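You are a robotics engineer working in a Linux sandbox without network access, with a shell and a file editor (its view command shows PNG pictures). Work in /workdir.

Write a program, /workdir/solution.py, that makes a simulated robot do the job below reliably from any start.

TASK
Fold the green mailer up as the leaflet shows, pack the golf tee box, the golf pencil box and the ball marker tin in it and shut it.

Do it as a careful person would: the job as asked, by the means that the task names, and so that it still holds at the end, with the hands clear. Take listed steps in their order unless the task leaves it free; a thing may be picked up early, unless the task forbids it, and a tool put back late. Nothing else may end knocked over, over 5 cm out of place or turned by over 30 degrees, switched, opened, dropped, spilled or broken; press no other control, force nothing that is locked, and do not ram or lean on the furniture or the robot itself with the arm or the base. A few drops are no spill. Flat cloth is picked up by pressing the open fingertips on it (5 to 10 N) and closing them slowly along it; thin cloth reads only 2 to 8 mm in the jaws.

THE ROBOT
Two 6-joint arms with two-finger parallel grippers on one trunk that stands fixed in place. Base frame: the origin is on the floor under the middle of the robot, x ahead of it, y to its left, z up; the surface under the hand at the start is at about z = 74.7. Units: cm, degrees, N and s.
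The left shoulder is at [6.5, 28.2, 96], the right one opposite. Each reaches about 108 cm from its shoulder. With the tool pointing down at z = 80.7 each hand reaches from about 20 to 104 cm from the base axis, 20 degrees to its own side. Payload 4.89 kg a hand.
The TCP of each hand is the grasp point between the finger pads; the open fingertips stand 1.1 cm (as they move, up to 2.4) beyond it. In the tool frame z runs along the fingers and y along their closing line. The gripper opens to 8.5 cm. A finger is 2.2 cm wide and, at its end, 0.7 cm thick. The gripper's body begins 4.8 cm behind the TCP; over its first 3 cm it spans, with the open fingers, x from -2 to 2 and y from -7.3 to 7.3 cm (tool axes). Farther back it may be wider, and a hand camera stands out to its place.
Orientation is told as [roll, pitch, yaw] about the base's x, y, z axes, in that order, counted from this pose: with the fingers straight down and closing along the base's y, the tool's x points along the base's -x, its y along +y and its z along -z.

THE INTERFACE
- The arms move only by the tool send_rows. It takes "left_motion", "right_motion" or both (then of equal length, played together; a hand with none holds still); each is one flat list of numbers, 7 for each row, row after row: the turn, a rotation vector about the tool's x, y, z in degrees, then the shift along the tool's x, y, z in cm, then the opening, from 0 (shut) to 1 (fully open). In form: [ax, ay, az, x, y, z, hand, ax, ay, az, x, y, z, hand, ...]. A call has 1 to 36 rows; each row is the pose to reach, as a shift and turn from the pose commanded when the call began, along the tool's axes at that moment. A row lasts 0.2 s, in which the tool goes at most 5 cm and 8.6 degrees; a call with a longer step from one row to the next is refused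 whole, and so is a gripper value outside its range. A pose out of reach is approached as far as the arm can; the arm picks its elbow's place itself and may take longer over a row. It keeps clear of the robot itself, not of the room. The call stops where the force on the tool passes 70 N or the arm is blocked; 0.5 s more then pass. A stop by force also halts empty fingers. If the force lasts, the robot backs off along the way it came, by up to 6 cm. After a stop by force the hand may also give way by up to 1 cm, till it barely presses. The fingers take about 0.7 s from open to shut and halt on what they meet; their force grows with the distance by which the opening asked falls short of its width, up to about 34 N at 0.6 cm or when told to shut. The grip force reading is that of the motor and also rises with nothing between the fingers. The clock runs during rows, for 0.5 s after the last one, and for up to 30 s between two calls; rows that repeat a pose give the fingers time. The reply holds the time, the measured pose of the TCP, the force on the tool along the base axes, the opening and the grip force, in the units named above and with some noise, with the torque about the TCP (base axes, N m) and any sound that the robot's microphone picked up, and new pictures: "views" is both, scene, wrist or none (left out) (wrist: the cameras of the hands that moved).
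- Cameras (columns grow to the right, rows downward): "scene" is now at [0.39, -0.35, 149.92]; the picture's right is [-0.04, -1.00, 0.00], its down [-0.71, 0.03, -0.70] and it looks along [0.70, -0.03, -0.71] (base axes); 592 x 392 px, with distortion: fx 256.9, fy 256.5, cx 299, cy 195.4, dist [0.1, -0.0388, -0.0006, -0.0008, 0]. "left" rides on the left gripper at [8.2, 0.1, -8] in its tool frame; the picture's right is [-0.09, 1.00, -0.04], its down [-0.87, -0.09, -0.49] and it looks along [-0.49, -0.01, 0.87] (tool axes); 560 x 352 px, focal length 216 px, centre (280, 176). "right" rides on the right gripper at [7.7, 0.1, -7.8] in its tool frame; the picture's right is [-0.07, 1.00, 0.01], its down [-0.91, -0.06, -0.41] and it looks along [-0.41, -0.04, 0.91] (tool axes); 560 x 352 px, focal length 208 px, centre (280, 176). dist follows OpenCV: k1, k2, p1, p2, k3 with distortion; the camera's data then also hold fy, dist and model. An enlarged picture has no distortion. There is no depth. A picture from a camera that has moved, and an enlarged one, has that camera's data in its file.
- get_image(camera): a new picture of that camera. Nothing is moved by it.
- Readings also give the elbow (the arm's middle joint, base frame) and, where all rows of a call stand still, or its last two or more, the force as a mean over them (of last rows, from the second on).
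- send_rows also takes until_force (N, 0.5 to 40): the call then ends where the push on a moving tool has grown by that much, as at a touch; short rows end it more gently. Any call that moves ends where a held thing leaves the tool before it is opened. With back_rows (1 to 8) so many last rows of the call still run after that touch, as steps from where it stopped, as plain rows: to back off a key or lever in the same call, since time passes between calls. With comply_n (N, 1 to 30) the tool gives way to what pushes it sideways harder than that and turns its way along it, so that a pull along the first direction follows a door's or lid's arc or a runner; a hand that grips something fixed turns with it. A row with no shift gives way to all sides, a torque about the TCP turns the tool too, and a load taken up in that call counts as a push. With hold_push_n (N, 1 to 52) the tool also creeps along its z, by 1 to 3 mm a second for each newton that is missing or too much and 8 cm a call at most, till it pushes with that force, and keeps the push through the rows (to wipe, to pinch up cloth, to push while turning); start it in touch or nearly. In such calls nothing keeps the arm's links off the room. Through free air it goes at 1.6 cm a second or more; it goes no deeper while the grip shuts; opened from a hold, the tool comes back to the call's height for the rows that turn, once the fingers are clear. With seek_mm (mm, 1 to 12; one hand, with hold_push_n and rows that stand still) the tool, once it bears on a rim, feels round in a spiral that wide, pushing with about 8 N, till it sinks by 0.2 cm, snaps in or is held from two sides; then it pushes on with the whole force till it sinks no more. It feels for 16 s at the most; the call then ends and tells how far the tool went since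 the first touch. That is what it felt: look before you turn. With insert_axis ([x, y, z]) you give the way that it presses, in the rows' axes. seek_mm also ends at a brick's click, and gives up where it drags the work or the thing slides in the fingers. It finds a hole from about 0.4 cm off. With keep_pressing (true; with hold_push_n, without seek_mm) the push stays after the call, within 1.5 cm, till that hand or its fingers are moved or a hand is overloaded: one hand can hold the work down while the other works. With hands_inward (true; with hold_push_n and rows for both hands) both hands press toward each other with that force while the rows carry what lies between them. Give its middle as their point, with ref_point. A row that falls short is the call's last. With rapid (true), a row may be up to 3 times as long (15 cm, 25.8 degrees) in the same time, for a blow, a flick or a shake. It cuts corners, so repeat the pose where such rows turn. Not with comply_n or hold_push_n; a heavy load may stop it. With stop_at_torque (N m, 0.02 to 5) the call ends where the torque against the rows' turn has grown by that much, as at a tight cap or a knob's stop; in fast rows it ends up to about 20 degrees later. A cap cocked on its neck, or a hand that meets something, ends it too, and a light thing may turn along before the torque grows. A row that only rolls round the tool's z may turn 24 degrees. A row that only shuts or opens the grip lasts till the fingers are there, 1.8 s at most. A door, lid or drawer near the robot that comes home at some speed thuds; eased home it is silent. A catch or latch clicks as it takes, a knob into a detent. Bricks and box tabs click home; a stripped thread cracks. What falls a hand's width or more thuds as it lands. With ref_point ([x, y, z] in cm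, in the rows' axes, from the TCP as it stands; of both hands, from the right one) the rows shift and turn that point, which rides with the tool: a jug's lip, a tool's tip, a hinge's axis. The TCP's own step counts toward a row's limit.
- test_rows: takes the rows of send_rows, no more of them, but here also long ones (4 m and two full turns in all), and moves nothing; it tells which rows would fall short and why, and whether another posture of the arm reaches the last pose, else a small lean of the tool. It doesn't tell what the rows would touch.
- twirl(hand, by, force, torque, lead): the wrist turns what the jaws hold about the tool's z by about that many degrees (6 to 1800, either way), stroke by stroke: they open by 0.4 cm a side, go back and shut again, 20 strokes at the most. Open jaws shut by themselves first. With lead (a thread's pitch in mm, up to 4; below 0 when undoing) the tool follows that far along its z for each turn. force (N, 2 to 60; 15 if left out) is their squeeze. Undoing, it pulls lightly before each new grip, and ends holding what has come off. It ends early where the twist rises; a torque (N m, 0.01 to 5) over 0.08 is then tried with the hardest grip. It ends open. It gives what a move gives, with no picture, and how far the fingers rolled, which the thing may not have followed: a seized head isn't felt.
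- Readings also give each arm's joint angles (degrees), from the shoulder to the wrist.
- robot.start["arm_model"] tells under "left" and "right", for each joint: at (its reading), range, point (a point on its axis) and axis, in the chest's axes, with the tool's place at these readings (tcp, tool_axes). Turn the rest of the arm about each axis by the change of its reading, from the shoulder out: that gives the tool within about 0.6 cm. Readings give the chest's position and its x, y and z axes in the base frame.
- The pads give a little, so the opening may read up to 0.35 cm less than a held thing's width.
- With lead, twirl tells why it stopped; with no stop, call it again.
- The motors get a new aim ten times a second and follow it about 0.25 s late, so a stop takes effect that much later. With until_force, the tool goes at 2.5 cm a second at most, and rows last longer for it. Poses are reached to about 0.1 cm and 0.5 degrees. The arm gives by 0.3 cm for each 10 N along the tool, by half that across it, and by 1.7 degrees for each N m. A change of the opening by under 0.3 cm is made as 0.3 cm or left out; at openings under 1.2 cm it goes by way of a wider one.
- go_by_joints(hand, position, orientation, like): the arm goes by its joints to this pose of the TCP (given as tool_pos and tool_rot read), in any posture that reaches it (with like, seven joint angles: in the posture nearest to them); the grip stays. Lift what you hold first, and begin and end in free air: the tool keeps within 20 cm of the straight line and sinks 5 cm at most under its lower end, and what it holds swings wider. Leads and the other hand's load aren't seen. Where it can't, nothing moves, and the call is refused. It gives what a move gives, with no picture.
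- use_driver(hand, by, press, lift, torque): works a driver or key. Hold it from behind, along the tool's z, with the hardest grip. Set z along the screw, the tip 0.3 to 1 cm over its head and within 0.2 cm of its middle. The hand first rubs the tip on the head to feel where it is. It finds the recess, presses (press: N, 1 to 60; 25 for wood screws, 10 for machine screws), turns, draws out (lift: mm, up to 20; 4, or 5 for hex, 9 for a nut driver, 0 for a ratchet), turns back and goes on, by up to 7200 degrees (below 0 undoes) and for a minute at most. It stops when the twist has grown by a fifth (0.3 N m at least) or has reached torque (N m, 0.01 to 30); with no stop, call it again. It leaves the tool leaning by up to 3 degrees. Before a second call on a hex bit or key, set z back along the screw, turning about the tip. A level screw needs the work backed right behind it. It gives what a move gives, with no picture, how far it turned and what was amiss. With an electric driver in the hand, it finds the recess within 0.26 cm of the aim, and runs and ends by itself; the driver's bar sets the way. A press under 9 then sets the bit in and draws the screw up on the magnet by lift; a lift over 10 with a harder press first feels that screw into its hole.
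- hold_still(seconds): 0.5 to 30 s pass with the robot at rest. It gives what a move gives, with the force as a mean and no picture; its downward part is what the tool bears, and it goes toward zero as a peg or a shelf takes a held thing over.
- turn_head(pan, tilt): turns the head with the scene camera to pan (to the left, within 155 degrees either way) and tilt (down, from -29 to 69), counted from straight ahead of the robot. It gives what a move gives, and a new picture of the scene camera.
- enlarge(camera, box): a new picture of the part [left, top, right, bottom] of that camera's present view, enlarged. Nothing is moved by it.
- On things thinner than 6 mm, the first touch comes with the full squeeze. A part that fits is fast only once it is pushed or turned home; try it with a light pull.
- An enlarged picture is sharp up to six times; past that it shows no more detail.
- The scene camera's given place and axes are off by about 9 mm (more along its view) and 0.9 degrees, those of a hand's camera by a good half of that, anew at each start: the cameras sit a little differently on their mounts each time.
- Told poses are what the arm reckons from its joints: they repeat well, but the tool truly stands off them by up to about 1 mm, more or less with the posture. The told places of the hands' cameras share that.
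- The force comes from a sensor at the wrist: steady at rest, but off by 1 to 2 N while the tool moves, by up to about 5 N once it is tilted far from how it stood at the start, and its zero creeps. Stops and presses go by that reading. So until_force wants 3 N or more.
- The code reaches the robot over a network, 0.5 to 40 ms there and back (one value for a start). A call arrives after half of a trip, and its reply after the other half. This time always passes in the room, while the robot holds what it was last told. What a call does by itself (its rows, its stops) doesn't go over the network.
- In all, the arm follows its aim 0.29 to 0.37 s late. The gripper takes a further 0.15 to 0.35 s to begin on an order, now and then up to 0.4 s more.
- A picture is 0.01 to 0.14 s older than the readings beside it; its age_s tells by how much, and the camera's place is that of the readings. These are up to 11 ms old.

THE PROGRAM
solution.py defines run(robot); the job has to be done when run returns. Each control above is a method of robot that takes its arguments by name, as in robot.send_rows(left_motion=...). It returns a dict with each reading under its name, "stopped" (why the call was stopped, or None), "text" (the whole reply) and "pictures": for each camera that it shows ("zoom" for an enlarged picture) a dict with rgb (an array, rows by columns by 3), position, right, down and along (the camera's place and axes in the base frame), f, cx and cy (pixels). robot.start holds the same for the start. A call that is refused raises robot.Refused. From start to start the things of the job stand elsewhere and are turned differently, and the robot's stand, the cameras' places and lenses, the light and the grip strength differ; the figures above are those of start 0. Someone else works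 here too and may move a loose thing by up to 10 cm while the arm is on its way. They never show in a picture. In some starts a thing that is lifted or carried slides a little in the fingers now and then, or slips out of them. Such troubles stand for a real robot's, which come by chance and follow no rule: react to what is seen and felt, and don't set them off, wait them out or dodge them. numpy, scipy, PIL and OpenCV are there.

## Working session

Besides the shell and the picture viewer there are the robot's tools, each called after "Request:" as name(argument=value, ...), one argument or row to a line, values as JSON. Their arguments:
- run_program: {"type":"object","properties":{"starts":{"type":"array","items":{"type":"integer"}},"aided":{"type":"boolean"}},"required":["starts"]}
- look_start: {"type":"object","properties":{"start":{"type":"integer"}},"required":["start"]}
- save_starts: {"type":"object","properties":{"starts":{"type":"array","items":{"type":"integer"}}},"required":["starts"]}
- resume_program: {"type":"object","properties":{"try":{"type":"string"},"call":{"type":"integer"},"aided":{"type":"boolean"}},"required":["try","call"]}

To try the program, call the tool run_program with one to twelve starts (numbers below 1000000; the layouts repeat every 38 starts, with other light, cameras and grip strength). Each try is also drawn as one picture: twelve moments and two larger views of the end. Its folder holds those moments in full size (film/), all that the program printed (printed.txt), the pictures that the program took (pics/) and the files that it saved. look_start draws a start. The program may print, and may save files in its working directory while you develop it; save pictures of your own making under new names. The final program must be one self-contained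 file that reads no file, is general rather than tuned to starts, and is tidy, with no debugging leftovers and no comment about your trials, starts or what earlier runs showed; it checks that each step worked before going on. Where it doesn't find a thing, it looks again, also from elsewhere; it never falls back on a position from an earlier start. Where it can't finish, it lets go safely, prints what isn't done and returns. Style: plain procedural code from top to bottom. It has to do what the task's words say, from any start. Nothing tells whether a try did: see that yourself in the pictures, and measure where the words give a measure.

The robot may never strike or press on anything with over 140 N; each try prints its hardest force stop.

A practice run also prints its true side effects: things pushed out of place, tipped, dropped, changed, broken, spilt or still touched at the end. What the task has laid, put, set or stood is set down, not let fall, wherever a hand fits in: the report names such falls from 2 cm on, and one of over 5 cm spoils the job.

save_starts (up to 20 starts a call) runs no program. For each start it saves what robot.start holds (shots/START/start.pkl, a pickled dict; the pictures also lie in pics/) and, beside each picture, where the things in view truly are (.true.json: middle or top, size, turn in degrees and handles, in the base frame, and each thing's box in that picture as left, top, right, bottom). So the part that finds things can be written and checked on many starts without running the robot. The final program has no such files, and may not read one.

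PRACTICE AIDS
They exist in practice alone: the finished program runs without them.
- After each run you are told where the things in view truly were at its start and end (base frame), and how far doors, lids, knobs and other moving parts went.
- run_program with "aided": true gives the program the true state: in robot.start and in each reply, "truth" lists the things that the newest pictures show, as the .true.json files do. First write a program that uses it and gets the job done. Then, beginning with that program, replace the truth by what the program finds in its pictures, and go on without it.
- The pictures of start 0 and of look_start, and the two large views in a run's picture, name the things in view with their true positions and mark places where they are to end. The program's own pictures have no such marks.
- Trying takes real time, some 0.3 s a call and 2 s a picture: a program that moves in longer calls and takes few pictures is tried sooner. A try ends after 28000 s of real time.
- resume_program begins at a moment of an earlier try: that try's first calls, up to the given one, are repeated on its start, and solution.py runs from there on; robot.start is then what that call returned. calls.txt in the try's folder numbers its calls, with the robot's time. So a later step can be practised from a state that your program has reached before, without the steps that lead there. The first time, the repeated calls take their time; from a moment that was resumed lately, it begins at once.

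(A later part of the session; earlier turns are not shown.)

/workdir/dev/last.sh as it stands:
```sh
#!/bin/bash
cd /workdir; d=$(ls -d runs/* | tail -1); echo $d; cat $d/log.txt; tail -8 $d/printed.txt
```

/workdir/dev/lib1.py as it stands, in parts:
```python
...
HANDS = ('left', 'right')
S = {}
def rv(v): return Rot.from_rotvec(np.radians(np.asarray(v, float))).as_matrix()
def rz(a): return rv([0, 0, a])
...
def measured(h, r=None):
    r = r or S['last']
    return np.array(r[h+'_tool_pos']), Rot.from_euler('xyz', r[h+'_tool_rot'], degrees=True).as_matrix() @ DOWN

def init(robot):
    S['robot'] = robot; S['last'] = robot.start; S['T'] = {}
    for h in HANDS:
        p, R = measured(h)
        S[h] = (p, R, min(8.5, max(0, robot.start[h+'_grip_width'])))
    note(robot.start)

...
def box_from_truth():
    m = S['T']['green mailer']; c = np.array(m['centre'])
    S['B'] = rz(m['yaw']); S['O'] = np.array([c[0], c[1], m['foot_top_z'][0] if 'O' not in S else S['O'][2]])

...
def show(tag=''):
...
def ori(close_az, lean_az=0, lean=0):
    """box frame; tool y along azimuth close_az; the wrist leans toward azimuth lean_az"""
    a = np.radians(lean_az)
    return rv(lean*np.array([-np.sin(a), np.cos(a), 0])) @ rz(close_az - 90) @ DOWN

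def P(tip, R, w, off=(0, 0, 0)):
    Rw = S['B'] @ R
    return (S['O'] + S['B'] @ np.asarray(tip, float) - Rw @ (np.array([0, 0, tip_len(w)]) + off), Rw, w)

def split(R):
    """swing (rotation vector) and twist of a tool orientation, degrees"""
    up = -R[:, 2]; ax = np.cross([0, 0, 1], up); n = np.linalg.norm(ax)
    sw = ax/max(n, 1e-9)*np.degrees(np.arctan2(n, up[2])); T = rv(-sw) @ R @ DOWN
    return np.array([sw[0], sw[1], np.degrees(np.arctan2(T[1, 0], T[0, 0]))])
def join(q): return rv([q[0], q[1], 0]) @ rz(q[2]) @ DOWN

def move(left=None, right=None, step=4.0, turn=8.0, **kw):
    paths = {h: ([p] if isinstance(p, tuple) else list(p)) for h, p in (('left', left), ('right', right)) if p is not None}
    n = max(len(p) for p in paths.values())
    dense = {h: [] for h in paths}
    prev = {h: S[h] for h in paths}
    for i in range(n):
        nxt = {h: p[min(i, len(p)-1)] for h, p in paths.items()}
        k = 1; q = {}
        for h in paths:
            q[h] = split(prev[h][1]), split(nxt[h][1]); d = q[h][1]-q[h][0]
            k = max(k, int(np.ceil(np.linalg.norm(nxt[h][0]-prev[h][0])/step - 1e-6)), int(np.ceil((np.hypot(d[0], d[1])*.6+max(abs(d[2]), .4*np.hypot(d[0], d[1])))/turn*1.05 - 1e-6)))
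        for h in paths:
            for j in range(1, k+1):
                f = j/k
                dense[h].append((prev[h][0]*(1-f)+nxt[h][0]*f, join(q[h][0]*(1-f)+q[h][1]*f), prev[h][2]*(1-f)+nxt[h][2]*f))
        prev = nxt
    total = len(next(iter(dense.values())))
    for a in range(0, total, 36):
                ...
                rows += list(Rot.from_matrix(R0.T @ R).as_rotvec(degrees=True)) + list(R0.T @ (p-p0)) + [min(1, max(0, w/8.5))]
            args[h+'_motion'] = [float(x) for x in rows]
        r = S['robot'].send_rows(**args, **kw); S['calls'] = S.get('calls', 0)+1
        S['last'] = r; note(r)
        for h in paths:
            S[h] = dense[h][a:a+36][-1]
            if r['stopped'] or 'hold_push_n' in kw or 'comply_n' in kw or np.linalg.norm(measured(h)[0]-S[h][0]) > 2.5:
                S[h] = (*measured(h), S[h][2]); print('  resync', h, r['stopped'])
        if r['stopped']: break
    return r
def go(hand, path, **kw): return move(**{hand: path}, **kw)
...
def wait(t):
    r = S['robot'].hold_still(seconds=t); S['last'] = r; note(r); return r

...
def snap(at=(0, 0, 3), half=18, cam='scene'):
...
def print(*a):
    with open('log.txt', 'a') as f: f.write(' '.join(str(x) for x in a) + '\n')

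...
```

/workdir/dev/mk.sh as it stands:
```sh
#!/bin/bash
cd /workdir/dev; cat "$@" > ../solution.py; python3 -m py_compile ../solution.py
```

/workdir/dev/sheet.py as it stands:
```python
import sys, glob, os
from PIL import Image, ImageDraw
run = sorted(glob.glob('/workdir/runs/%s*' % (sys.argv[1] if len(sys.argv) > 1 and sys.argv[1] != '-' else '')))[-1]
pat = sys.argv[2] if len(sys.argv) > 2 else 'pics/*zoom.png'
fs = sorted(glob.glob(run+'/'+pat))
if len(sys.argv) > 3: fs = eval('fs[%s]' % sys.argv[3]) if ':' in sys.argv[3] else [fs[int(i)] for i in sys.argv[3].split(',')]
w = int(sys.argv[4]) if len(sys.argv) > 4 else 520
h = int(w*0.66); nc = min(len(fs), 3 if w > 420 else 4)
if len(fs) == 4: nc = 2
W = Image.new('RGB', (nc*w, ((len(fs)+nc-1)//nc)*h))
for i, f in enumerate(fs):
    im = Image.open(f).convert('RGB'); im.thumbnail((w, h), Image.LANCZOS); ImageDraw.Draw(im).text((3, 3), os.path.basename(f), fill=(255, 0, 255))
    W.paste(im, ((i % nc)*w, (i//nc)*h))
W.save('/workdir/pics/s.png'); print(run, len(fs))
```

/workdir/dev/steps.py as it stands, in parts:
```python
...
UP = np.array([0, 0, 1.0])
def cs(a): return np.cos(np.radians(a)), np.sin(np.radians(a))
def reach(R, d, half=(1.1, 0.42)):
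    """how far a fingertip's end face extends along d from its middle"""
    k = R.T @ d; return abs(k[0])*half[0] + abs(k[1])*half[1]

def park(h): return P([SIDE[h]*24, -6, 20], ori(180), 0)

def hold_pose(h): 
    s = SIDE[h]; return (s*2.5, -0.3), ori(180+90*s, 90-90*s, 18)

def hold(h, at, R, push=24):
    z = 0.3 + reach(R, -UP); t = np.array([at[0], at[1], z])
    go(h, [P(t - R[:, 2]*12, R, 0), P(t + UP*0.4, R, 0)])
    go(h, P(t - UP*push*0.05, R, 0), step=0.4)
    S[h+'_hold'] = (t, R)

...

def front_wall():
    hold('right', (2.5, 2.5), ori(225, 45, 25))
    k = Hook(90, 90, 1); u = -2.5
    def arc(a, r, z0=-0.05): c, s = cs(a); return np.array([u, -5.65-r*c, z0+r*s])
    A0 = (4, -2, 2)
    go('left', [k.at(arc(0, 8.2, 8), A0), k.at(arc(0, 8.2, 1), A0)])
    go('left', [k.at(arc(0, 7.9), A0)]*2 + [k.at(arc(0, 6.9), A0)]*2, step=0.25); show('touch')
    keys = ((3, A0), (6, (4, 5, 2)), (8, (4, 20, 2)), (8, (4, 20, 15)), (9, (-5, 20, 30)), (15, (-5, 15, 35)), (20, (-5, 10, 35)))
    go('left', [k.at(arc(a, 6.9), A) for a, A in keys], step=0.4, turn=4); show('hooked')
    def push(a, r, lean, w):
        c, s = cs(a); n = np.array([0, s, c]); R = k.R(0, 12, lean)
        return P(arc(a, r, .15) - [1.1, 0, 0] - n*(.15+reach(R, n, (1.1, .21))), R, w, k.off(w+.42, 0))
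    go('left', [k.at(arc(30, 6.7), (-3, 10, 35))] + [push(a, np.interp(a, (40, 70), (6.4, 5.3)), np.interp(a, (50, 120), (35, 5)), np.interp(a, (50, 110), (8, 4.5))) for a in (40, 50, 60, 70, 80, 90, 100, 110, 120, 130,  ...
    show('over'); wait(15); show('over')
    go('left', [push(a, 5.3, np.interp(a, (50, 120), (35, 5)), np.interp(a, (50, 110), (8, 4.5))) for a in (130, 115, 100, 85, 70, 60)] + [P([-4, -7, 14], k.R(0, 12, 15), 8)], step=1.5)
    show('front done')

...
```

```bash
cd /workdir; dev/last.sh
```

```text
runs/014_start2
t_joint angles: [25.2, 29.6, 0.0, 77.4, 107.2, 90.3, 19.3]
right_elbow: [24.68, -32.4, 132.99]
right joints allow a turn about the tool's z of: [150.0, -190.0]
chest position: [0.0, -0.03, 96.0]
chest axes: [[1.0, 0.0001, 0.0001], [-0.0001, 1.0, 0.0], [-0.0001, 0.0, 1.0]]
head pan, tilt: [6.9, 46.8]
  resync right None
hold t=11 L[ -6.69 -12.22 23.77] w8.53 F[0.3 0.3 0. ] R[2.85 2.84 0.26] w0.00 F[ 8.4 1.5 22.5] M[-0.2 -0.1 0.1] -84 t0
K1 z-0.05 p0.37 m0: 0.2(6.6,1.5) 2.7(5.2,-0.6) 4.6(4.5,-1.1) 5.8(3.6,-2.0) 5.5(4.3,-1.7) 7.5(8.7,-1.9)
K1 z-0.05 p0.37 m1: 0.5(8.9,0.9) 8.5(6.9,-1.9)
K1 z-0.20 p0.37 m0: 0.3(8.2,3.7) 1.2(6.7,-0.3) 4.2(6.2,-1.3) 5.3(5.5,-0.9) 5.4(4.7,0.5) 7.1(7.8,-2.2)
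K1 z-0.20 p0.37 m1: 0.4(9.5,4.2) 7.6(8.1,-2.2)
K1 z-0.20 p0.20 m0: 0.4(3.8,4.9) 1.7(2.8,-0.4) 4.0(4.4,-0.8) 4.9(4.7,-0.4) 4.3(4.0,0.1) 6.9(6.8,-2.5)
K1 z-0.20 p0.20 m1: 0.5(6.0,3.3) 7.7(7.6,-2.2)
K2 z-0.05 p0.37 m0: 0.4(5.9,0.2) 2.3(6.0,-0.3) 5.0(4.8,0.5) 4.8(8.2,0.2) 6.3(7.2,-2.1) 8.9(6.9,-1.6)
K2 z-0.05 p0.37 m1: 0.1(7.5,1.4) 8.5(7.5,-1.5)
  resync left stopped in row 3 (left hand): the held thing left the tool; the commanded pose is now the measured one
K2 z-0.20 p0.37 m0: 0.2(7.6,3.9) 1.8(8.0,1.0) 4.9(5.9,3.9) 4.8(9.5,3.7) 3.4(1.7,1.4) 4.5(3.5,-1.9)
K2 z-0.20 p0.37 m1: 0.4(5.9,6.1) 2.0(3.0,-1.5)
K2 z-0.20 p0.20 m0: 1.0(5.7,6.0) 1.8(1.8,1.9) 1.1(1.8,3.6) 0.9(3.6,2.2) 1.0(2.7,0.2) 0.7(1.2,-1.1)
K2 z-0.20 p0.20 m1: 0.4(6.2,6.6) 2.2(2.9,-0.9)
K3 z-0.05 p0.37 m0: 0.8(4.0,2.0) 1.2(0.3,0.1) 1.1(0.4,0.1) 0.7(0.7,-0.5) -0.0(0.8,0.1) -0.0(0.8,-0.3)
K3 z-0.05 p0.37 m1: -0.0(4.0,1.3) 0.0(0.9,-1.3)
K3 z-0.20 p0.37 m0: -0.0(4.7,4.0) 0.4(1.9,-0.1) 1.0(0.7,-0.4) 0.5(1.6,-0.6) 0.0(1.8,-1.0) -0.0(0.9,-0.4)
K3 z-0.20 p0.37 m1: -0.0(6.1,6.8) 0.0(0.6,-0.8)
K3 z-0.20 p0.20 m0: -0.0(5.3,6.1) 0.6(1.6,-0.7) 1.1(0.3,-0.1) 0.8(2.2,-0.5) -0.0(1.8,-1.0) -0.0(1.3,-1.0)
K3 z-0.20 p0.20 m1: -0.0(5.5,3.5) -0.0(2.2,-0.2)
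```

```bash
cd /workdir/dev; python3 - <<'E'
s=open('lib1.py').read()
s=s.replace("""        if r['stopped']: break
    return r""","""        if r['stopped'] and 'held thing left' in r['stopped'] and not kw:
            i = a + int(r['stopped'].split('row ')[1].split()[0].strip(':'))
            return move(step=step, turn=turn, **{h: dense[h][min(i, total-1):] for h in paths})
        if r['stopped']: break
    return r
def force(h): return np.array(S['last'][h+'_contact_force']) @ S['B']""")
open('lib1.py','w').write(s)
s=open('steps.py').read()
a=s.index('def hold(h'); b=s.index('def front_wall')
s=s[:a]+'''def hold(h, at, R, push=30):
    t = np.array([at[0], at[1], 0.3 + reach(R, -UP)])
    go(h, [P(t - R[:, 2]*12, R, 0)] + [P(t + UP*0.6, R, 0)]*4); f0 = force(h)
    p = t - UP*push*0.035; stiff = np.array([45, 45, 22])
    for _ in range(3):
        go(h, [P(p, R, 0)]*3, step=0.4); e = force(h) - f0 - UP*push
        if np.abs(e).max() < 3: break
        p = p + np.clip(e/stiff, -.6, .6)
    S[h+'_hold'] = (t, R)

def unhold(h):
    t, R = S[h+'_hold']
    go(h, [P(t + UP*z, R, 0) for z in (-.6, 0, .6)] + [P(t - R[:, 2]*12, R, 0)])

def hook(h, edge, inward_az, close_az, sg, length, push, lift, lean=48, dbg=None):
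    """one finger lifts a flat edge by friction and ends under it"""
    L = rz(inward_az-90); R0 = ori(close_az); w = 8; inward = L[:, 1]
    def at(d, z, yaw=4, roll=-2, lean=2, x=1.1, up=0):
        R = L @ rv([lean, 0, 0]) @ rz(sg*yaw) @ rv([0, -sg*roll, 0]) @ L.T @ R0
        p = np.r_[edge, z] + L @ [sg*(x-1.1), d + length - np.sqrt(length**2 - min(z, 4)**2), 0]
        return P(p, R, w, R0.T @ L @ [sg*x, -w/2, up])
    go(h, [at(-2, 8), at(-1, 1.5)] + [at(-.8, .6)]*4); f0 = force(h)
    z = -.1
    for _ in range(3):
        go(h, [at(-.8, z)]*3, step=.3); f = (force(h)-f0)[2]
        if f > 1: break
        z -= .15
    z += (f-.7)/22; d = push/25
    for _ in range(5):
        go(h, [at(d, z)]*3, step=.3); f = -(force(h)-f0) @ inward
        if f > push*.5: break
        d += .2
    d += (push-f)/22; print('  hook z %.2f d %.2f f %.1f' % (z, d, f))
    path = [at(d, z+lift*.45, 4, 3), at(d, z+lift, 4, 18), at(d, z+lift, -4, 18, 6, -1.1, .7), at(d, z+lift+.3, -4, 8, 25, -1.1, .7), at(d, z+lift+.5, -3, 0, lean, -1.1, .7), at(d, z+lift+1.2, 0, 0, lean, -1.1, 1.8)]
    if dbg:
        s = ''
        for p in path: go(h, p, step=.4, turn=4); s += ' '+dbg()
        print(s)
    else: go(h, path, step=.4, turn=4)

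'''+s[b:]
open('steps.py','w').write(s)
E
cat > r1.py <<'E'
def st():
    F = force('right')
    return '%.1f(%.1f,%.1f)' % (S['T']['front wall']['now'], -F[1], F[2])
def run(robot):
    init(robot); box_from_truth()
    for i in range(6):
        box_from_truth()
        hold('left', (-2.5, 2.5), ori(135, 135, 20)); show('hold')
        hook('right', (2.5, -12.92), 90, 270, -1, 7.27, 6, .8, dbg=st if i % 3 == 0 else None); show('hooked')
        p, R, w = S['right']; go('right', [(p + S['B'] @ [0, -3, 0], R, w), (p + S['B'] @ [0, -3, 8], R, w), park('right')]); show('rel')
        unhold('left')
        R = ori(180); go('left', [P([-3, -11, 5], R, 0), P([-3, -11, 0], R, 0), P([-3, -11, 5], R, 0)], step=1)
E
./mk.sh lib1.py steps.py r1.py
```

```text
(no output)
```

Request:
run_program(
  starts=[2],
  aided=true,
)

```text
start 2: the program ran to its end; ended at 219 s after 80 calls; force stops 0; side effects: none; picture: runs/015_start2/film.png
truly, at the start (base frame, cm): green mailer middle [65.8, 23.6, 75.0], turned -84.0 degrees; golf tee box middle [74.0, -23.8, 76.2], turned 24.0 degrees; green mailer inside top [66.2, 23.7, 75.2], turned -84.0 degrees; golf pencil box middle [77.2, -15.3, 76.0], turned -10.0 degrees; ball marker tin middle [74.9, -9.3, 76.2], turned 42.0 degrees; green mailer left front ear middle [55.5, 33.6, 75.0], turned to -0.0 degrees (shut 90.0, open 0.0); green mailer front wall middle [56.5, 22.7, 75.0], turned to 0.0 degrees (shut 90.0, open 0.0); green mailer left outer wall middle [64.5, 36.1, 75.0], turned to -0.0 degrees (shut 90.0, open 0.0); green mailer left wall top middle [64.1, 40.0, 75.0], turned to 0.0 degrees (shut 90.0, open 0.0); gift tray middle [75.8, -16.1, 75.4], turned 3.0 degrees; green mailer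 right front ear middle [57.8, 11.7, 75.0], turned to -0.0 degrees (shut 90.0, open 0.0); green mailer left inner wall middle [63.7, 43.9, 75.0], turned to 0.0 degrees (shut 90.0, open 0.0); green mailer left back ear middle [73.7, 35.5, 75.0], turned to 0.0 degrees (shut 90.0, open 0.0); green mailer back wall middle [75.0, 24.6, 75.0], turned to -0.0 degrees (shut 90.0, open 0.0); green mailer right outer wall middle [67.1, 11.2, 75.0], turned to -0.0 degrees (shut 90.0, open 0.0); green mailer right inner wall middle [67.9, 3.3, 75.0], turned to 0.0 degrees (shut 90.0, open 0.0)
truly, at the end (base frame, cm): green mailer middle [68.1, 23.9, 75.0], turned -76.0 degrees; golf tee box middle [74.0, -23.8, 76.2], turned 24.0 degrees; green mailer inside top [68.5, 24.0, 75.2], turned -76.0 degrees; golf pencil box middle [77.2, -15.3, 76.0], turned -10.0 degrees; ball marker tin middle [74.9, -9.3, 76.2], turned 42.0 degrees; green mailer front wall middle [59.1, 21.7, 75.1], turned to 1.5 degrees (shut 90.0, open 0.0); green mailer left front ear middle [56.6, 32.4, 75.1], turned to 0.0 degrees (shut 90.0, open 0.0); green mailer left outer wall middle [65.2, 36.1, 75.0], turned to 0.0 degrees (shut 90.0, open 0.0); green mailer right front ear middle [61.9, 11.0, 75.1], turned to 0.0 degrees (shut 90.0, open 0.0); green mailer left wall top middle [64.2, 39.9, 75.0], turned to -0.0 degrees (shut 90.0, open 0.0); green mailer right outer wall middle [71.1, 11.8, 75.0], turned to 0.0 degrees (shut 90.0, open 0.0); green mailer left inner wall middle [63.3, 43.7, 75.0], turned to -0.0 degrees (shut 90.0, open 0.0); green mailer back wall middle [77.2, 26.1, 75.0], turned to -0.0 degrees (shut 90.0, open 0.0); green mailer left back ear middle [74.4, 36.8, 75.0], turned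 to 0.0 degrees (shut 90.0, open 0.0); green mailer right inner wall middle [73.0, 4.1, 75.0], turned to 0.0 degrees (shut 90.0, open 0.0); green mailer right wall top middle [72.0, 7.9, 75.0], turned to 0.0 degrees (shut 90.0, open 0.0)
truly, parts that move: green mailer left front ear turns from 90 (shut) to 0 (open) degrees: -0 at the start, -0 to -0 on the way, 0 at the end; green mailer front wall turns from 90 (shut) to 0 (open) degrees: 0 at the start, 0 to 15.1 on the way, 1.5 at the end; green mailer left outer wall turns from 90 (shut) to 0 (open) degrees: -0 at the start, -0 to -0 on the way, 0 at the end; green mailer left wall top turns from 90 (shut) to 0 (open) degrees: 0 at the start, 0 to 0 on the way, -0 at the end; green mailer right front ear turns from 90 (shut) to 0 (open) degrees: -0 at the start, -0 to -0 on the way, 0 at the end; green mailer left inner wall turns from 90 (shut) to 0 (open) degrees: 0 at the start, 0 to 0 on the way, -0 at the end; green mailer left back ear turns from 90 (shut) to 0 (open) degrees: 0 at the start, 0 to 0 on the way, 0 at the end; green mailer back wall turns from 90 (shut) to 0 (open) degrees: -0 at the start, -0 to -0 on the way, -0 at the end
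```

```bash
cd /workdir; dev/last.sh
```

```text
runs/015_start2
hold t=8 L[-2.47 2.51 0.2 ] w0.00 F[ 0.8 0.4 29.6] R[40.35 -4.06 27.65] w8.53 F[-0. 0.6 -0.1] M[0. 0. 0.1] -84 t0
  hook z -0.08 d 0.13 f 8.4
 1.8(3.6,-1.1) 4.2(3.2,0.2) 4.2(3.1,0.4) 6.8(3.9,-0.6) 9.7(0.6,-1.5) 15.1(3.6,-0.5)
hooked t=24 L[-2.48 2.55 0.2 ] w0.00 F[ 0.6 1.2 29.2] R[ 3.62 -8.64 3.73] w8.03 F[ 0.3 -3.6 -0.5] M[0. 0. 0.1] -84 t0 FW=15
rel t=30 L[-2.48 2.55 0.2 ] w0.00 F[ 1. 1.1 29.4] R[23.92 -5.92 20.01] w0.00 F[ 0.1 -0.5 -0.5] M[0. 0. 0.1] -84 t0 FW=1
hold t=44 L[-2.5 2.5 0.19] w0.00 F[ 0.5 -2.3 29.9] R[23.97 -5.94 20.02] w0.00 F[-0. 0.9 -0.3] M[0. 0. 0.1] -84 t0
  hook z -0.05 d 0.15 f 7.9
hooked t=58 L[-2.51 2.56 0.2 ] w0.00 F[ 0.4 -1.2 29.9] R[ 3.55 -8.61 3.65] w8.03 F[ 0.6 -3.5 -1. ] M[0. 0.1 0.1] -83 t0 FW=14
rel t=64 L[-2.52 2.56 0.2 ] w0.00 F[-0. -1.1 30.1] R[23.97 -5.99 20.04] w0.00 F[-0.2 0.6 -0.6] M[0. 0.1 0.1] -83 t0 FW=1
hold t=80 L[-2.49 2.46 0.2 ] w0.00 F[ 0.2 -2.1 30.2] R[23.84 -6.5 20.02] w0.00 F[-0.1 0.1 0. ] M[0. 0. 0.1] -83 t0
  hook z -0.19 d 0.47 f 5.4
  resync right stopped in row 3 (right hand): the held thing left the tool; the commanded pose is now the measured one
hooked t=98 L[-2.6 2.74 0.31] w0.00 F[-0.7 2.3 4. ] R[ 3.66 -8.39 3.55] w8.09 F[ 1.9 -2.3 0.5] M[-0.1 1.5 0.1] -80 t0 FW=3
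rel t=103 L[-2.58 2.69 0.29] w0.00 F[-0.6 0.8 4.4] R[23.98 -6.02 19.93] w0.00 F[-0.6 -0. -0.4] M[-0.1 1.5 0.1] -80 t0 FW=2
hold t=119 L[-2.57 2.89 0.18] w0.00 F[-0.7 -4.4 18.7] R[23.67 -8.85 19.97] w0.00 F[ 0. 0.2 -0.3] M[0. 0. 0.1] -80 t0 FW=2
  hook z -0.05 d 0.35 f 3.5
 4.0(3.8,-0.7) 4.6(1.0,-0.5) 4.6(3.0,0.4) 6.5(1.7,-0.6) 8.9(0.1,-0.8) 13.3(1.7,-0.9)
hooked t=135 L[-2.55 3.09 0.21] w0.00 F[ 0.8 1.4 17.5] R[ 3.55 -8.49 3.62] w8.09 F[ 1.3 -1.7 -0.9] M[0.1 0.3 0.1] -79 t0 FW=13
rel t=140 L[-2.55 3.09 0.21] w0.00 F[-0.1 1.1 17.8] R[23.97 -6.1 19.98] w0.00 F[-0.3 -0.2 0.1] M[0.1 0.3 0.1] -79 t0 FW=1
hold t=156 L[-2.55 2.89 0.21] w0.00 F[-0.7 -4.5 18.3] R[23.84 -6.7 19.98] w0.00 F[-0.6 0.3 -0.4] M[0. 0. 0.1] -79 t0 FW=1
  hook z -0.13 d 0.48 f 5.1
hooked t=172 L[-2.59 3.07 0.2 ] w0.00 F[-0.1 1.9 17. ] R[ 3.61 -8.4 3.53] w8.00 F[ 1. -2.3 -0.2] M[0.1 0.3 0.1] -78 t0 FW=13
rel t=176 L[-2.59 3.07 0.2 ] w0.00 F[-0.3 1.4 17.3] R[23.97 -6.03 20.01] w0.00 F[-0.4 -0. -0.5] M[0.1 0.3 0.1] -78 t0 FW=1
hold t=193 L[-2.5 2.9 0.21] w0.00 F[-0.1 -4.4 18.4] R[23.81 -6.74 20.02] w0.00 F[ 0.2 0.5 -0.6] M[0. 0. 0.1] -78 t0 FW=1
  hook z -0.03 d 0.37 f 3.1
hooked t=206 L[-2.52 3.09 0.23] w0.00 F[ 0.9 1.4 17.2] R[ 3.57 -8.45 3.73] w8.09 F[ 1.2 -2.8 -0.4] M[0.1 0.3 0.1] -76 t0 FW=14
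rel t=210 L[-2.52 3.09 0.23] w0.00 F[ 0.4 1.3 17.4] R[23.94 -6.09 20.02] w0.00 F[-0.4 -0. -0.5] M[0.1 0.3 0.1] -76 t0 FW=2
```

```bash
cd /workdir/dev; python3 - <<'E'
s=open('lib1.py').read()
a=s.index("        for h in paths:\n            S[h] = dense[h][a:a+36][-1]"); b=s.index('def force(')
s=s[:a]+'''        for h in paths: S[h] = dense[h][a:a+36][-1]
        want = {h: S[h] for h in HANDS}
        for h in HANDS:
            if r['stopped'] or h in paths and ('hold_push_n' in kw or 'comply_n' in kw or h+' hand out of reach' in r['text']):
                S[h] = (*measured(h), S[h][2])
        if r['stopped']: print('  stop', r['stopped'][:90])
        if r['stopped'] and 'held thing left' in r['stopped'] and not kw:
            i = a + int(r['stopped'].split('row ')[1].split()[0].strip(':'))
            return move(step=step, turn=turn, **{h: dense[h][min(i, total-1):] if h in paths else want[h] for h in HANDS})
        if r['stopped']: break
    return r
def feel(h): wait(0.5); return force(h)
'''+s[b:]
open('lib1.py','w').write(s)
s=open('steps.py').read()
s=s.replace("[P(t + UP*0.6, R, 0)]*4); f0 = force(h)","[P(t + UP*0.6, R, 0)]); f0 = feel(h)")
s=s.replace("go(h, [P(p, R, 0)]*3, step=0.4); e = force(h)","go(h, P(p, R, 0), step=0.4); e = feel(h)")
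s=s.replace("w = 8; inward","w = 8.5; inward").replace("[at(-.8, .6)]*4); f0 = force(h)","[at(-.8, .6)]); f0 = feel(h)")
s=s.replace("go(h, [at(-.8, z)]*3, step=.3); f = (force(h)-f0)[2]","go(h, at(-.8, z), step=.3); f = (feel(h)-f0)[2]; print('   z %.2f f %.1f' % (z, f))")
s=s.replace("go(h, [at(d, z)]*3, step=.3); f = -(force(h)-f0) @ inward","go(h, at(d, z), step=.3); f = -(feel(h)-f0) @ inward; print('   d %.2f' % d, force(h)-f0)")
open('steps.py','w').write(s)
s=open('r1.py').read()
s=s.replace("    for i in range(6):","    for i in range(4): go('left', S['left']); print(force('left'), feel('left'))\n    for i in range(6):").replace("show('hold')","").replace("show('rel')","")
open('r1.py','w').write(s)
E
./mk.sh lib1.py steps.py r1.py
```

```text
(no output)
```

Request:
run_program(
  starts=[2],
  aided=true,
)

```text
start 2: the program ran to its end; ended at 247 s after 132 calls; force stops 0; side effects: none; picture: runs/016_start2/film.png
truly, at the start (base frame, cm): green mailer middle [65.8, 23.6, 75.0], turned -84.0 degrees; golf tee box middle [74.0, -23.8, 76.2], turned 24.0 degrees; green mailer inside top [66.2, 23.7, 75.2], turned -84.0 degrees; golf pencil box middle [77.2, -15.3, 76.0], turned -10.0 degrees; ball marker tin middle [74.9, -9.3, 76.2], turned 42.0 degrees; green mailer left front ear middle [55.5, 33.6, 75.0], turned to -0.0 degrees (shut 90.0, open 0.0); green mailer front wall middle [56.5, 22.7, 75.0], turned to 0.0 degrees (shut 90.0, open 0.0); green mailer left outer wall middle [64.5, 36.1, 75.0], turned to -0.0 degrees (shut 90.0, open 0.0); green mailer left wall top middle [64.1, 40.0, 75.0], turned to 0.0 degrees (shut 90.0, open 0.0); gift tray middle [75.8, -16.1, 75.4], turned 3.0 degrees; green mailer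 right front ear middle [57.8, 11.7, 75.0], turned to -0.0 degrees (shut 90.0, open 0.0); green mailer left inner wall middle [63.7, 43.9, 75.0], turned to 0.0 degrees (shut 90.0, open 0.0); green mailer left back ear middle [73.7, 35.5, 75.0], turned to 0.0 degrees (shut 90.0, open 0.0); green mailer back wall middle [75.0, 24.6, 75.0], turned to -0.0 degrees (shut 90.0, open 0.0); green mailer right outer wall middle [67.1, 11.2, 75.0], turned to -0.0 degrees (shut 90.0, open 0.0); green mailer right inner wall middle [67.9, 3.3, 75.0], turned to 0.0 degrees (shut 90.0, open 0.0)
truly, at the end (base frame, cm): green mailer middle [66.7, 23.7, 75.0], turned -80.0 degrees; golf tee box middle [74.0, -23.8, 76.2], turned 24.0 degrees; green mailer inside top [67.1, 23.8, 75.2], turned -80.0 degrees; golf pencil box middle [77.2, -15.3, 76.0], turned -10.0 degrees; ball marker tin middle [74.9, -9.3, 76.2], turned 42.0 degrees; green mailer front wall middle [57.5, 22.1, 75.0], turned to 0.1 degrees (shut 90.0, open 0.0); green mailer left front ear middle [55.8, 33.0, 75.0], turned to 0.0 degrees (shut 90.0, open 0.0); green mailer right front ear middle [59.5, 11.3, 75.0], turned to -0.0 degrees (shut 90.0, open 0.0); green mailer left outer wall middle [64.5, 36.0, 75.0], turned to 0.0 degrees (shut 90.0, open 0.0); green mailer left wall top middle [63.8, 39.9, 75.0], turned to -0.0 degrees (shut 90.0, open 0.0); green mailer right outer wall middle [68.8, 11.4, 75.0], turned to 0.0 degrees (shut 90.0, open 0.0); green mailer back wall middle [75.8, 25.3, 75.0], turned to 0.0 degrees (shut 90.0, open 0.0); green mailer left inner wall middle [63.2, 43.8, 75.0], turned to -0.0 degrees (shut 90.0, open 0.0); green mailer left back ear middle [73.8, 36.1, 75.0], turned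 to 0.0 degrees (shut 90.0, open 0.0); green mailer right inner wall middle [70.2, 3.6, 75.0], turned to -0.0 degrees (shut 90.0, open 0.0); green mailer right wall top middle [69.5, 7.5, 75.0], turned to -0.0 degrees (shut 90.0, open 0.0)
truly, parts that move: green mailer left front ear turns from 90 (shut) to 0 (open) degrees: -0 at the start, -0 to -0 on the way, 0 at the end; green mailer front wall turns from 90 (shut) to 0 (open) degrees: 0 at the start, 0 to 14.9 on the way, 0.1 at the end; green mailer left outer wall turns from 90 (shut) to 0 (open) degrees: -0 at the start, -0 to -0 on the way, 0 at the end; green mailer left wall top turns from 90 (shut) to 0 (open) degrees: 0 at the start, 0 to 0 on the way, -0 at the end; green mailer right front ear turns from 90 (shut) to 0 (open) degrees: -0 at the start, -0 to -0 on the way, -0 at the end; green mailer left inner wall turns from 90 (shut) to 0 (open) degrees: 0 at the start, 0 to 0 on the way, -0 at the end; green mailer left back ear turns from 90 (shut) to 0 (open) degrees: 0 at the start, 0 to 0 on the way, 0 at the end; green mailer back wall turns from 90 (shut) to 0 (open) degrees: -0 at the start, -0 to -0 on the way, 0 at the end
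```

```bash
cd /workdir; dev/last.sh
```

```text
runs/016_start2
[ 0.09 -0.11  0.1 ] [ 0.23  0.28 -0.2 ]
[ 0.11  0.09 -0.3 ] [-0.12 -0.19 -0.2 ]
[ 0.18 -0.22 -0.1 ] [ 0.3  -0.03 -0.3 ]
[ 0.11  0.09 -0.1 ] [0.21 0.08 0.1 ]
   z -0.10 f 0.1
   z -0.25 f 3.0
   d 0.24 [ 1.07 -7.96  3.5 ]
  hook z -0.15 d 0.15 f 8.0
 1.4(1.9,-1.0) 0.8(1.9,0.3) 1.0(4.6,0.7) 3.0(5.2,-0.3) 5.0(7.4,0.2) 9.9(4.1,-0.9)
hooked t=38 L[-2.66 2.77 0.21] w0.00 F[-2.2 6.6 26.3] R[ 3.6 -8.54 3.73] w8.53 F[ 1.8 -4.1 -0.9] M[-0.1 0.6 0.1] -82 t0 FW=10
   z -0.10 f 0.3
   z -0.25 f 2.6
   d 0.24 [ 0.45 -5.42  3.4 ]
  hook z -0.16 d 0.27 f 5.4
hooked t=77 L[-2.47 2.51 0.19] w0.00 F[ 0.6 1.2 27.1] R[ 3.52 -8.47 3.72] w8.53 F[ 0.2 -3.4 -0.3] M[0. 0.1 0.1] -82 t0 FW=14
   z -0.10 f 3.1
   d 0.24 [ 0.3 -6.5  0.9]
  hook z 0.01 d 0.22 f 6.5
hooked t=116 L[-2.49 2.53 0.2 ] w0.00 F[ 0.4 0.5 27.3] R[ 3.52 -8.48 3.83] w8.53 F[ 0.2 -4.2 -1. ] M[0. 0.1 0.1] -81 t0 FW=14
   z -0.10 f 0.1
   z -0.25 f 3.2
   d 0.24 [ 1.05 -6.14  3.2 ]
  hook z -0.14 d 0.23 f 6.1
 1.3(6.5,-0.9) 5.0(5.0,0.8) 5.1(4.7,2.4) 6.3(4.1,-0.1) 9.2(1.4,-1.1) 14.0(4.8,-0.4)
hooked t=160 L[-2.51 2.54 0.19] w0.00 F[ 0.7 1.4 26.9] R[ 3.52 -8.42 3.75] w8.53 F[ 1.1 -4.8 -0.4] M[0. 0.1 0.1] -81 t0 FW=14
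   z -0.10 f 1.7
   d 0.24 [ 0.69 -5.88  1.5 ]
  hook z -0.05 d 0.25 f 5.9
hooked t=197 L[-2.47 2.6 0.19] w0.00 F[ 0.6 0.5 29.7] R[ 3.55 -8.38 3.9 ] w8.53 F[ 0.3 -5.1 -0.9] M[0. 0.1 0.1] -80 t0 FW=15
   z -0.10 f 1.2
   d 0.24 [ 0.55 -7.81  3.4 ]
  hook z -0.08 d 0.16 f 7.8
hooked t=235 L[-2.53 2.49 0.2 ] w0.00 F[ 0.5 2.1 26.8] R[ 3.56 -8.46 3.8 ] w8.53 F[ 1.9 -3.8 -0.2] M[0. 0.1 0.1] -80 t0 FW=14
```

```bash
cd /workdir/dev; python3 - <<'E'
s=open('steps.py').read()
s=s.replace("; print('   z %.2f f %.1f' % (z, f))","").replace("; print('   d %.2f' % d, force(h)-f0)","").replace('feel(h)','force(h)')
s=s.replace("path = [at(d, z+lift*.45, 4, 3), at(d, z+lift, 4, 18), at(d, z+lift, -4, 18, 6, -1.1, .7), at(d, z+lift+.3, -4, 8, 25, -1.1, .7), at(d, z+lift+.5, -3, 0, lean, -1.1, .7), at(d, z+lift+1.2, 0, 0, lean, -1.1, 1.8)]",
"path = [at(d+.04, z+lift*.5, 4, 3), at(d+.08, z+lift, 4, 18), at(d+.08, z+lift+.1, -4, 18, 6, -1.1, .7), at(d+.1, z+lift+.4, -4, 8, 25, -1.1, .7), at(d+.2, z+lift+.6, -3, 0, lean, -1.1, .7), at(d, z+lift+1.3, 0, 0, lean, -1.1, 1.8)]")
s=s[:s.index('def front_wall')]+'''def finger(p, n, R, w, sy):
    """pose in which the tip of the finger on the tool's sy side touches the face whose mid-plane passes p, pushing along n"""
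    return P(p - n*(.15+reach(R, n, (1.1, .21))), R, w, (0, sy*(w/2+.21), 0))

def front_wall():
    hold('left', (-2.5, 2.5), ori(135, 135, 22))
    hook('right', (2.5, -12.92), 90, 270, -1, 7.27, 7, .9); show('hooked')
    def push(a):
        c, s = cs(a); r = np.interp(a, (25, 60), (5.8, 5.3))
        R = rv([np.interp(a, (25, 120), (48, 5)), 0, 0]) @ rv([0, np.interp(a, (25, 70), (0, 14)), 0]) @ ori(270)
        gap = np.interp(a, (25, 50), (.6, 0)); n = np.array([0, s, c])
        return finger(np.array([3.6, -5.65-r*c, .15+r*s]) - n*gap, n, R, np.interp(a, (30, 100), (8.5, 4.5)), 1)
    go('right', [push(a) for a in range(25, 146, 10)], step=1)
    show('over'); wait(15)
    go('right', [push(a) for a in range(135, 64, -10)] + [P([5, -7, 15], ori(270, 0, 14), 8), park('right')], step=2)
    show('front done'); unhold('left'); go('left', park('left'))

def back_wall():
    hold('right', *hold_pose('right'))
    go('left', P([-8, 22, 14], ori(180), 8.5))
    hook('left', (-7.17, 27.2), 0, 180, -1, 999, 3, 1.4, 42); show('hooked'); snap((0, 18, 0), 20); show()
    def push(a, u=-5.2):
        c, s = cs(a); n = np.array([0, -s, c]); R = ori(np.interp(a, (0, 90), (180, 90)), 180, np.interp(a, (90, 140), (45, 30)))
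        return finger(np.array([u, 5.65+20.6*c, .15+20.6*s]) - n*np.interp(a, (0, 70), (1.5, 0)), n, R, 8.5, 1)
    go('left', [push(a) for a in range(12, 61, 6)], step=1.5); snap((0, 10, 8), 28); show('60')
    go('left', [push(a) for a in range(66, 115, 6)], step=2.5); snap((0, 10, 8), 28); show('114')
    go('left', [push(a) for a in range(108, 47, -6)], step=2.5); show('back')
    unhold('right'); hold('right', (14.8, 0), ori(180, 0, 35))
    go('left', [push(a) for a in range(54, 139, 6)], step=2.5); show('138')
    for a in (144, 150, 154):
        go('left', push(a), step=1); show('%d' % a)
    snap((0, 0, 5), 28); wait(15)
    go('left', [push(a) for a in range(150, 77, -6)], step=2.5); show('rel')
    go('left', [push(78, -20), park('left')]); snap((0, 0, 5), 28); show('back done')
'''
open('steps.py','w').write(s)
E
cat > r1.py <<'E'
def run(robot):
    init(robot); box_from_truth()
    front_wall(); box_from_truth(); back_wall()
E
./mk.sh lib1.py steps.py r1.py
```

```text
(no output)
```

Request:
run_program(
  starts=[2],
  aided=true,
)

```text
start 2: the program ran to its end; ended at 119 s after 44 calls; force stops 0; side effects: gift right side is still touched; picture: runs/017_start2/film.png
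truly, at the start (base frame, cm): green mailer middle [65.8, 23.6, 75.0], turned -84.0 degrees; golf tee box middle [74.0, -23.8, 76.2], turned 24.0 degrees; green mailer inside top [66.2, 23.7, 75.2], turned -84.0 degrees; golf pencil box middle [77.2, -15.3, 76.0], turned -10.0 degrees; ball marker tin middle [74.9, -9.3, 76.2], turned 42.0 degrees; green mailer left front ear middle [55.5, 33.6, 75.0], turned to -0.0 degrees (shut 90.0, open 0.0); green mailer front wall middle [56.5, 22.7, 75.0], turned to 0.0 degrees (shut 90.0, open 0.0); green mailer left outer wall middle [64.5, 36.1, 75.0], turned to -0.0 degrees (shut 90.0, open 0.0); green mailer left wall top middle [64.1, 40.0, 75.0], turned to 0.0 degrees (shut 90.0, open 0.0); gift tray middle [75.8, -16.1, 75.4], turned 3.0 degrees; green mailer right front ear middle [57.8, 11.7, 75.0], turned to -0.0 degrees (shut 90.0, open 0.0); green mailer left inner wall middle [63.7, 43.9, 75.0], turned to 0.0 degrees (shut 90.0, open 0.0); green mailer left back ear middle [73.7, 35.5, 75.0], turned to 0.0 degrees (shut 90.0, open 0.0); green mailer back wall middle [75.0, 24.6, 75.0], turned to -0.0 degrees (shut 90.0, open 0.0); green mailer right outer wall middle [67.1, 11.2, 75.0], turned to -0.0 degrees (shut 90.0, open 0.0); green mailer right inner wall middle [67.9, 3.3, 75.0], turned to 0.0 degrees (shut 90.0, open 0.0)
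truly, at the end (base frame, cm): green mailer middle [65.9, 23.6, 75.0], turned -83.0 degrees; golf tee box middle [74.0, -23.8, 76.2], turned 24.0 degrees; green mailer inside top [66.3, 23.7, 75.2], turned -83.0 degrees; golf pencil box middle [77.2, -15.3, 76.0], turned -10.0 degrees; ball marker tin middle [74.9, -9.3, 76.2], turned 42.0 degrees; green mailer right wall top middle [67.8, 7.3, 75.0], turned to 0.6 degrees (shut 90.0, open 0.0); green mailer right outer wall middle [67.4, 11.2, 75.0], turned to -0.0 degrees (shut 90.0, open 0.0); green mailer right inner wall middle [68.3, 3.4, 75.1], turned to -0.0 degrees (shut 90.0, open 0.0); green mailer right front ear middle [61.1, 12.0, 78.5], turned to -1.0 degrees (shut 90.0, open 0.0); green mailer right back ear middle [76.3, 13.8, 75.0], turned to 0.0 degrees (shut 90.0, open 0.0); green mailer front wall middle [59.9, 22.9, 78.6], turned to 82.8 degrees (shut 90.0, open 0.0); green mailer back wall middle [75.2, 24.7, 75.0], turned to -0.0 degrees (shut 90.0, open 0.0); green mailer right lid wing middle [85.4, 15.4, 75.0], turned to 0.0 degrees (shut 90.0, open 0.0); green mailer left front ear middle [58.6, 33.9, 78.5], turned to -1.0 degrees (shut 90.0, open 0.0); green mailer left inner wall middle [63.6, 43.9, 75.0], turned to -0.0 degrees (shut 90.0, open 0.0); green mailer left wall top middle [64.0, 40.0, 75.0], turned to 0.0 degrees (shut 90.0, open 0.0)
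truly, parts that move: green mailer left front ear turns from 90 (shut) to 0 (open) degrees: -0 at the start, -8.7 to -0 on the way, -1 at the end; green mailer front wall turns from 90 (shut) to 0 (open) degrees: 0 at the start, 0 to 139.3 on the way, 82.8 at the end; green mailer left outer wall turns from 90 (shut) to 0 (open) degrees: -0 at the start, -0 to -0 on the way, -0 at the end; green mailer left wall top turns from 90 (shut) to 0 (open) degrees: 0 at the start, 0 to 0 on the way, 0 at the end; green mailer right front ear turns from 90 (shut) to 0 (open) degrees: -0 at the start, -8.7 to -0 on the way, -1 at the end; green mailer left inner wall turns from 90 (shut) to 0 (open) degrees: 0 at the start, 0 to 0 on the way, -0 at the end; green mailer left back ear turns from 90 (shut) to 0 (open) degrees: 0 at the start, 0 to 0 on the way, 0 at the end; green mailer back wall turns from 90 (shut) to 0 (open) degrees: -0 at the start, -0 to -0 on the way, -0 at the end
```

```bash
cd /workdir; dev/last.sh; python3 dev/sheet.py
```

```text
runs/017_start2
  hook z -0.08 d 0.17 f 9.3
hooked t=19 L[-2.52 2.52 0.19] w0.00 F[ 0.2 1.2 28.2] R[ 3.52 -8.46 3.88] w8.53 F[ 1.5 -5.2 -0.6] M[0. 0.1 0.1] -83 t0 FW=14
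over t=23 L[-2.52 2.52 0.19] w0.00 F[ 0.6 1.6 27.7] R[3.55 0.74 4.1 ] w4.61 F[ 1.3 -6. 4.9] M[0. 0.1 0.1] -83 t0 FW=138 RFE=-6 LFE=-6
front done t=44 L[-2.52 2.52 0.19] w0.00 F[-0. 1.7 27.9] R[24.04 -5.96 19.94] w0.00 F[-0.4 0.4 -0.4] M[0. 0.1 0.1] -83 t0 FW=83 LFE=-1 RFE=-1
  hook z -0.15 d 0.16 f 2.1
hooked t=71 L[-2.66 26.11 4.06] w8.53 F[ 0.1 0.3 -1.6] R[ 2.46 -0.26 0.54] w0.00 F[ 1.3 -1.5 28.4] M[0. 0. 0.1] -83 t0 FW=83 RFE=-1 LFE=-1
t=71 L[-2.66 26.11 4.06] w8.53 F[ 0.1 0.3 -1.6] R[ 2.46 -0.26 0.54] w0.00 F[ 1.3 -1.5 28.4] M[0. 0. 0.1] -83 t0 FW=83 RFE=-1 LFE=-1
60 t=75 L[-3.69 12.66 19.22] w8.53 F[-0.2 0.2 -1.5] R[ 2.46 -0.26 0.54] w0.00 F[ 2. -1.3 28.6] M[0. 0. 0.1] -83 t0 FW=83 RFE=-1 LFE=-1
114 t=77 L[-5.29 -6.6 19.27] w8.53 F[ 0.3 0.6 -1.4] R[ 2.46 -0.25 0.54] w0.00 F[ 1.2 -0.8 28.1] M[0. 0. 0.1] -83 t0 FW=83 RFE=-1 LFE=-1
back t=80 L[-3.15 16.77 16.9 ] w8.53 F[ 0. 0.4 -1.5] R[ 2.46 -0.25 0.54] w0.00 F[ 1.2 -2.3 29.2] M[0. 0. 0.1] -83 t0 FW=83 RFE=-1 LFE=-1
138 t=93 L[ -5.3 -13.66 14.52] w8.53 F[-0.3 0.3 -0.8] R[14.79 0.1 0.34] w0.00 F[ 1.6 1.4 29.7] M[0. 0. 0.1] -83 t0 RFE=-1 LFE=-1 FW=83
144 t=94 L[ -5.31 -15.14 12.8 ] w8.53 F[-0.2 0.5 -0.8] R[14.79 0.1 0.34] w0.00 F[ 1.7 0.8 30. ] M[0. 0. 0.1] -83 t0 RFE=-1 LFE=-1 FW=83
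150 t=95 L[ -5.29 -16.3 11.11] w8.53 F[ 0.3 0.6 -0.9] R[14.79 0.1 0.34] w0.00 F[ 1.5 0.9 30. ] M[0. 0. 0.1] -83 t0 RFE=-1 LFE=-1 FW=83
154 t=96 L[ -5.29 -16.98 9.87] w8.53 F[-0.5 0.6 -0.6] R[14.79 0.1 0.34] w0.00 F[ 1.7 0.8 30.3] M[0. 0. 0.1] -83 t0 RFE=-1 LFE=-1 FW=83
rel t=115 L[-4.61 5.96 20.89] w8.53 F[ 0. 0.1 -1.4] R[14.79 0.1 0.34] w0.00 F[ 0.9 -0. 30.7] M[0. 0. 0.1] -83 t0 RWT=1 RFE=-1 FW=83 LFE=-1
back done t=119 L[-24.05 -5.95 20.01] w0.00 F[-0.4 -0.1 0. ] R[14.79 0.1 0.34] w0.00 F[ 1.3 1.4 29.7] M[0. 0. 0.1] -83 t0 RWT=1 RFE=-1 FW=83 LFE=-1
/workdir/runs/017_start2 5
```

View /workdir/pics/s.png

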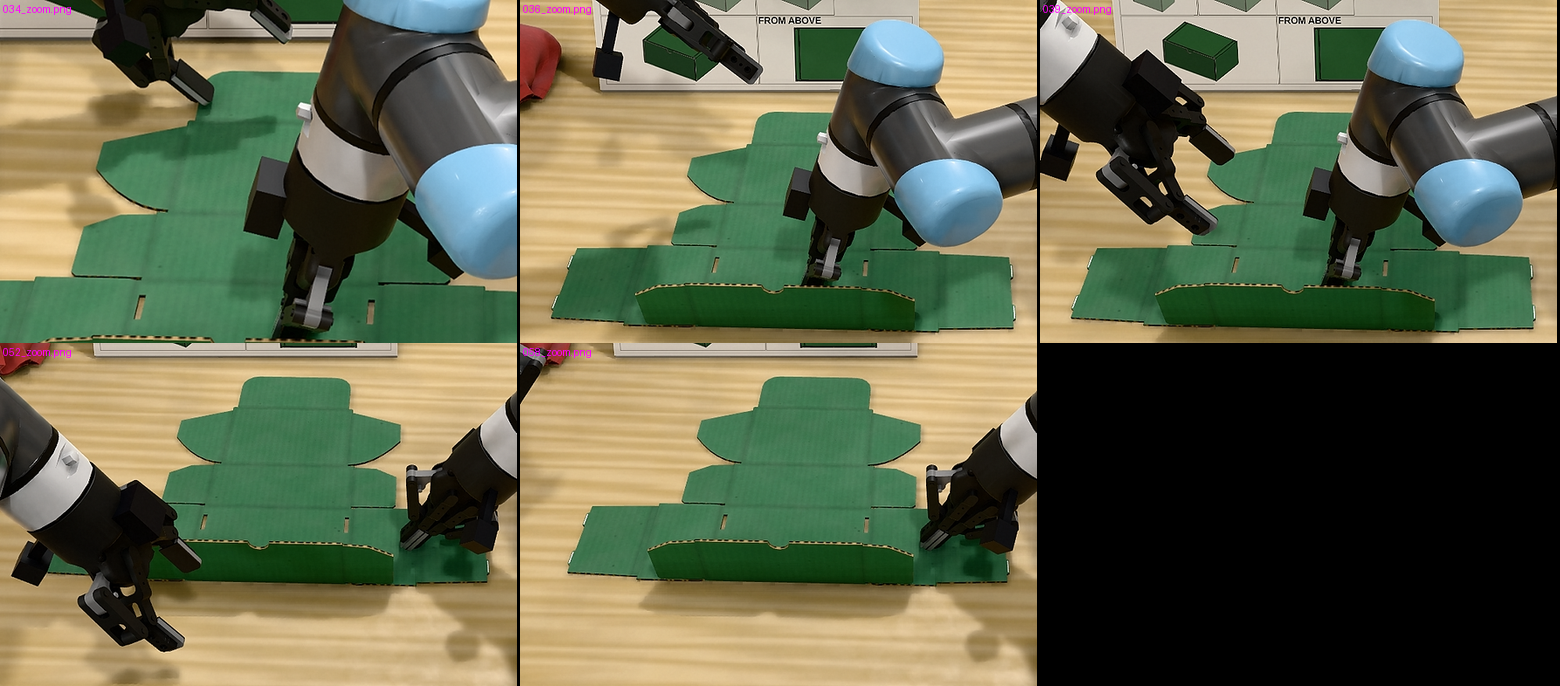

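```bash
cd /workdir/dev; sed -n 12,22p ../runs/017_start2/calls.txt; python3 - <<'E'
s=open('steps.py').read()
s=s.replace("lean=48, dbg=None)","lean=48, feed=.04, dbg=None)")
s=s.replace("path = [at(d+.04, z+lift*.5, 4, 3), at(d+.08, z+lift, 4, 18), at(d+.08, z+lift+.1, -4, 18, 6, -1.1, .7), at(d+.1, z+lift+.4, -4, 8, 25, -1.1, .7), at(d+.2, z+lift+.6, -3, 0, lean, -1.1, .7), at(d, z+lift+1.3, 0, 0, lean, -1.1, 1.8)]",
"path = [at(d+feed, z+lift*.5, 4, 3), at(d+2*feed, z+lift, 4, 18), at(d+2.5*feed, z+lift+.1, -4, 18, 6, -1.1, .7), at(d+3*feed, z+lift+.4, -4, 8, 25, -1.1, .7), at(d+3*feed+.1, z+lift+.6, -3, 0, lean, -1.1, .7), at(d+2*feed, z+lift+1.3, 0, 0, lean, -1.1, 1.8)]")
open('steps.py','w').write(s)
E
cat > r1.py <<'E'
def ang(*names): return ' '.join('%.1f' % S['T'].get(n, {}).get('now', 999) for n in names)
def st():
    snap((0, 27, 0), 5)
    return '[%s]%s' % (ang('back wall', 'lid', 'tuck flap'), np.round(force('left'), 1))
def run(robot):
    init(robot); box_from_truth()
    for i in range(5):
        wait(.5); robot.get_image(camera='scene'); wait(.5); box_from_truth()
        hold('right', *hold_pose('right'), 40)
        go('left', P([-8, 22, 14], ori(180), 8.5))
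        hook('left', (-7.17, 27.2), 0, 180, -1, 999, 4, 1.2, 42, .2, dbg=st if i == 0 else None); show('hooked'); print(st())
        p, R, w = S['left']; go('left', [(p + S['B'] @ [-4, 0, 0], R, w), P([-12, 22, 14], ori(180), 8.5)])
        unhold('right')
E
./mk.sh lib1.py steps.py r1.py
```

```text
12 45.9 s send_rows
13 49.0 s send_rows
14 53.8 s send_rows
15 55.4 s send_rows
16 56.4 s send_rows
17 57.2 s send_rows
18 59.7 s send_rows
19 62.2 s send_rows
20 63.4 s send_rows
21 64.2 s send_rows
22 65.5 s send_rows
```

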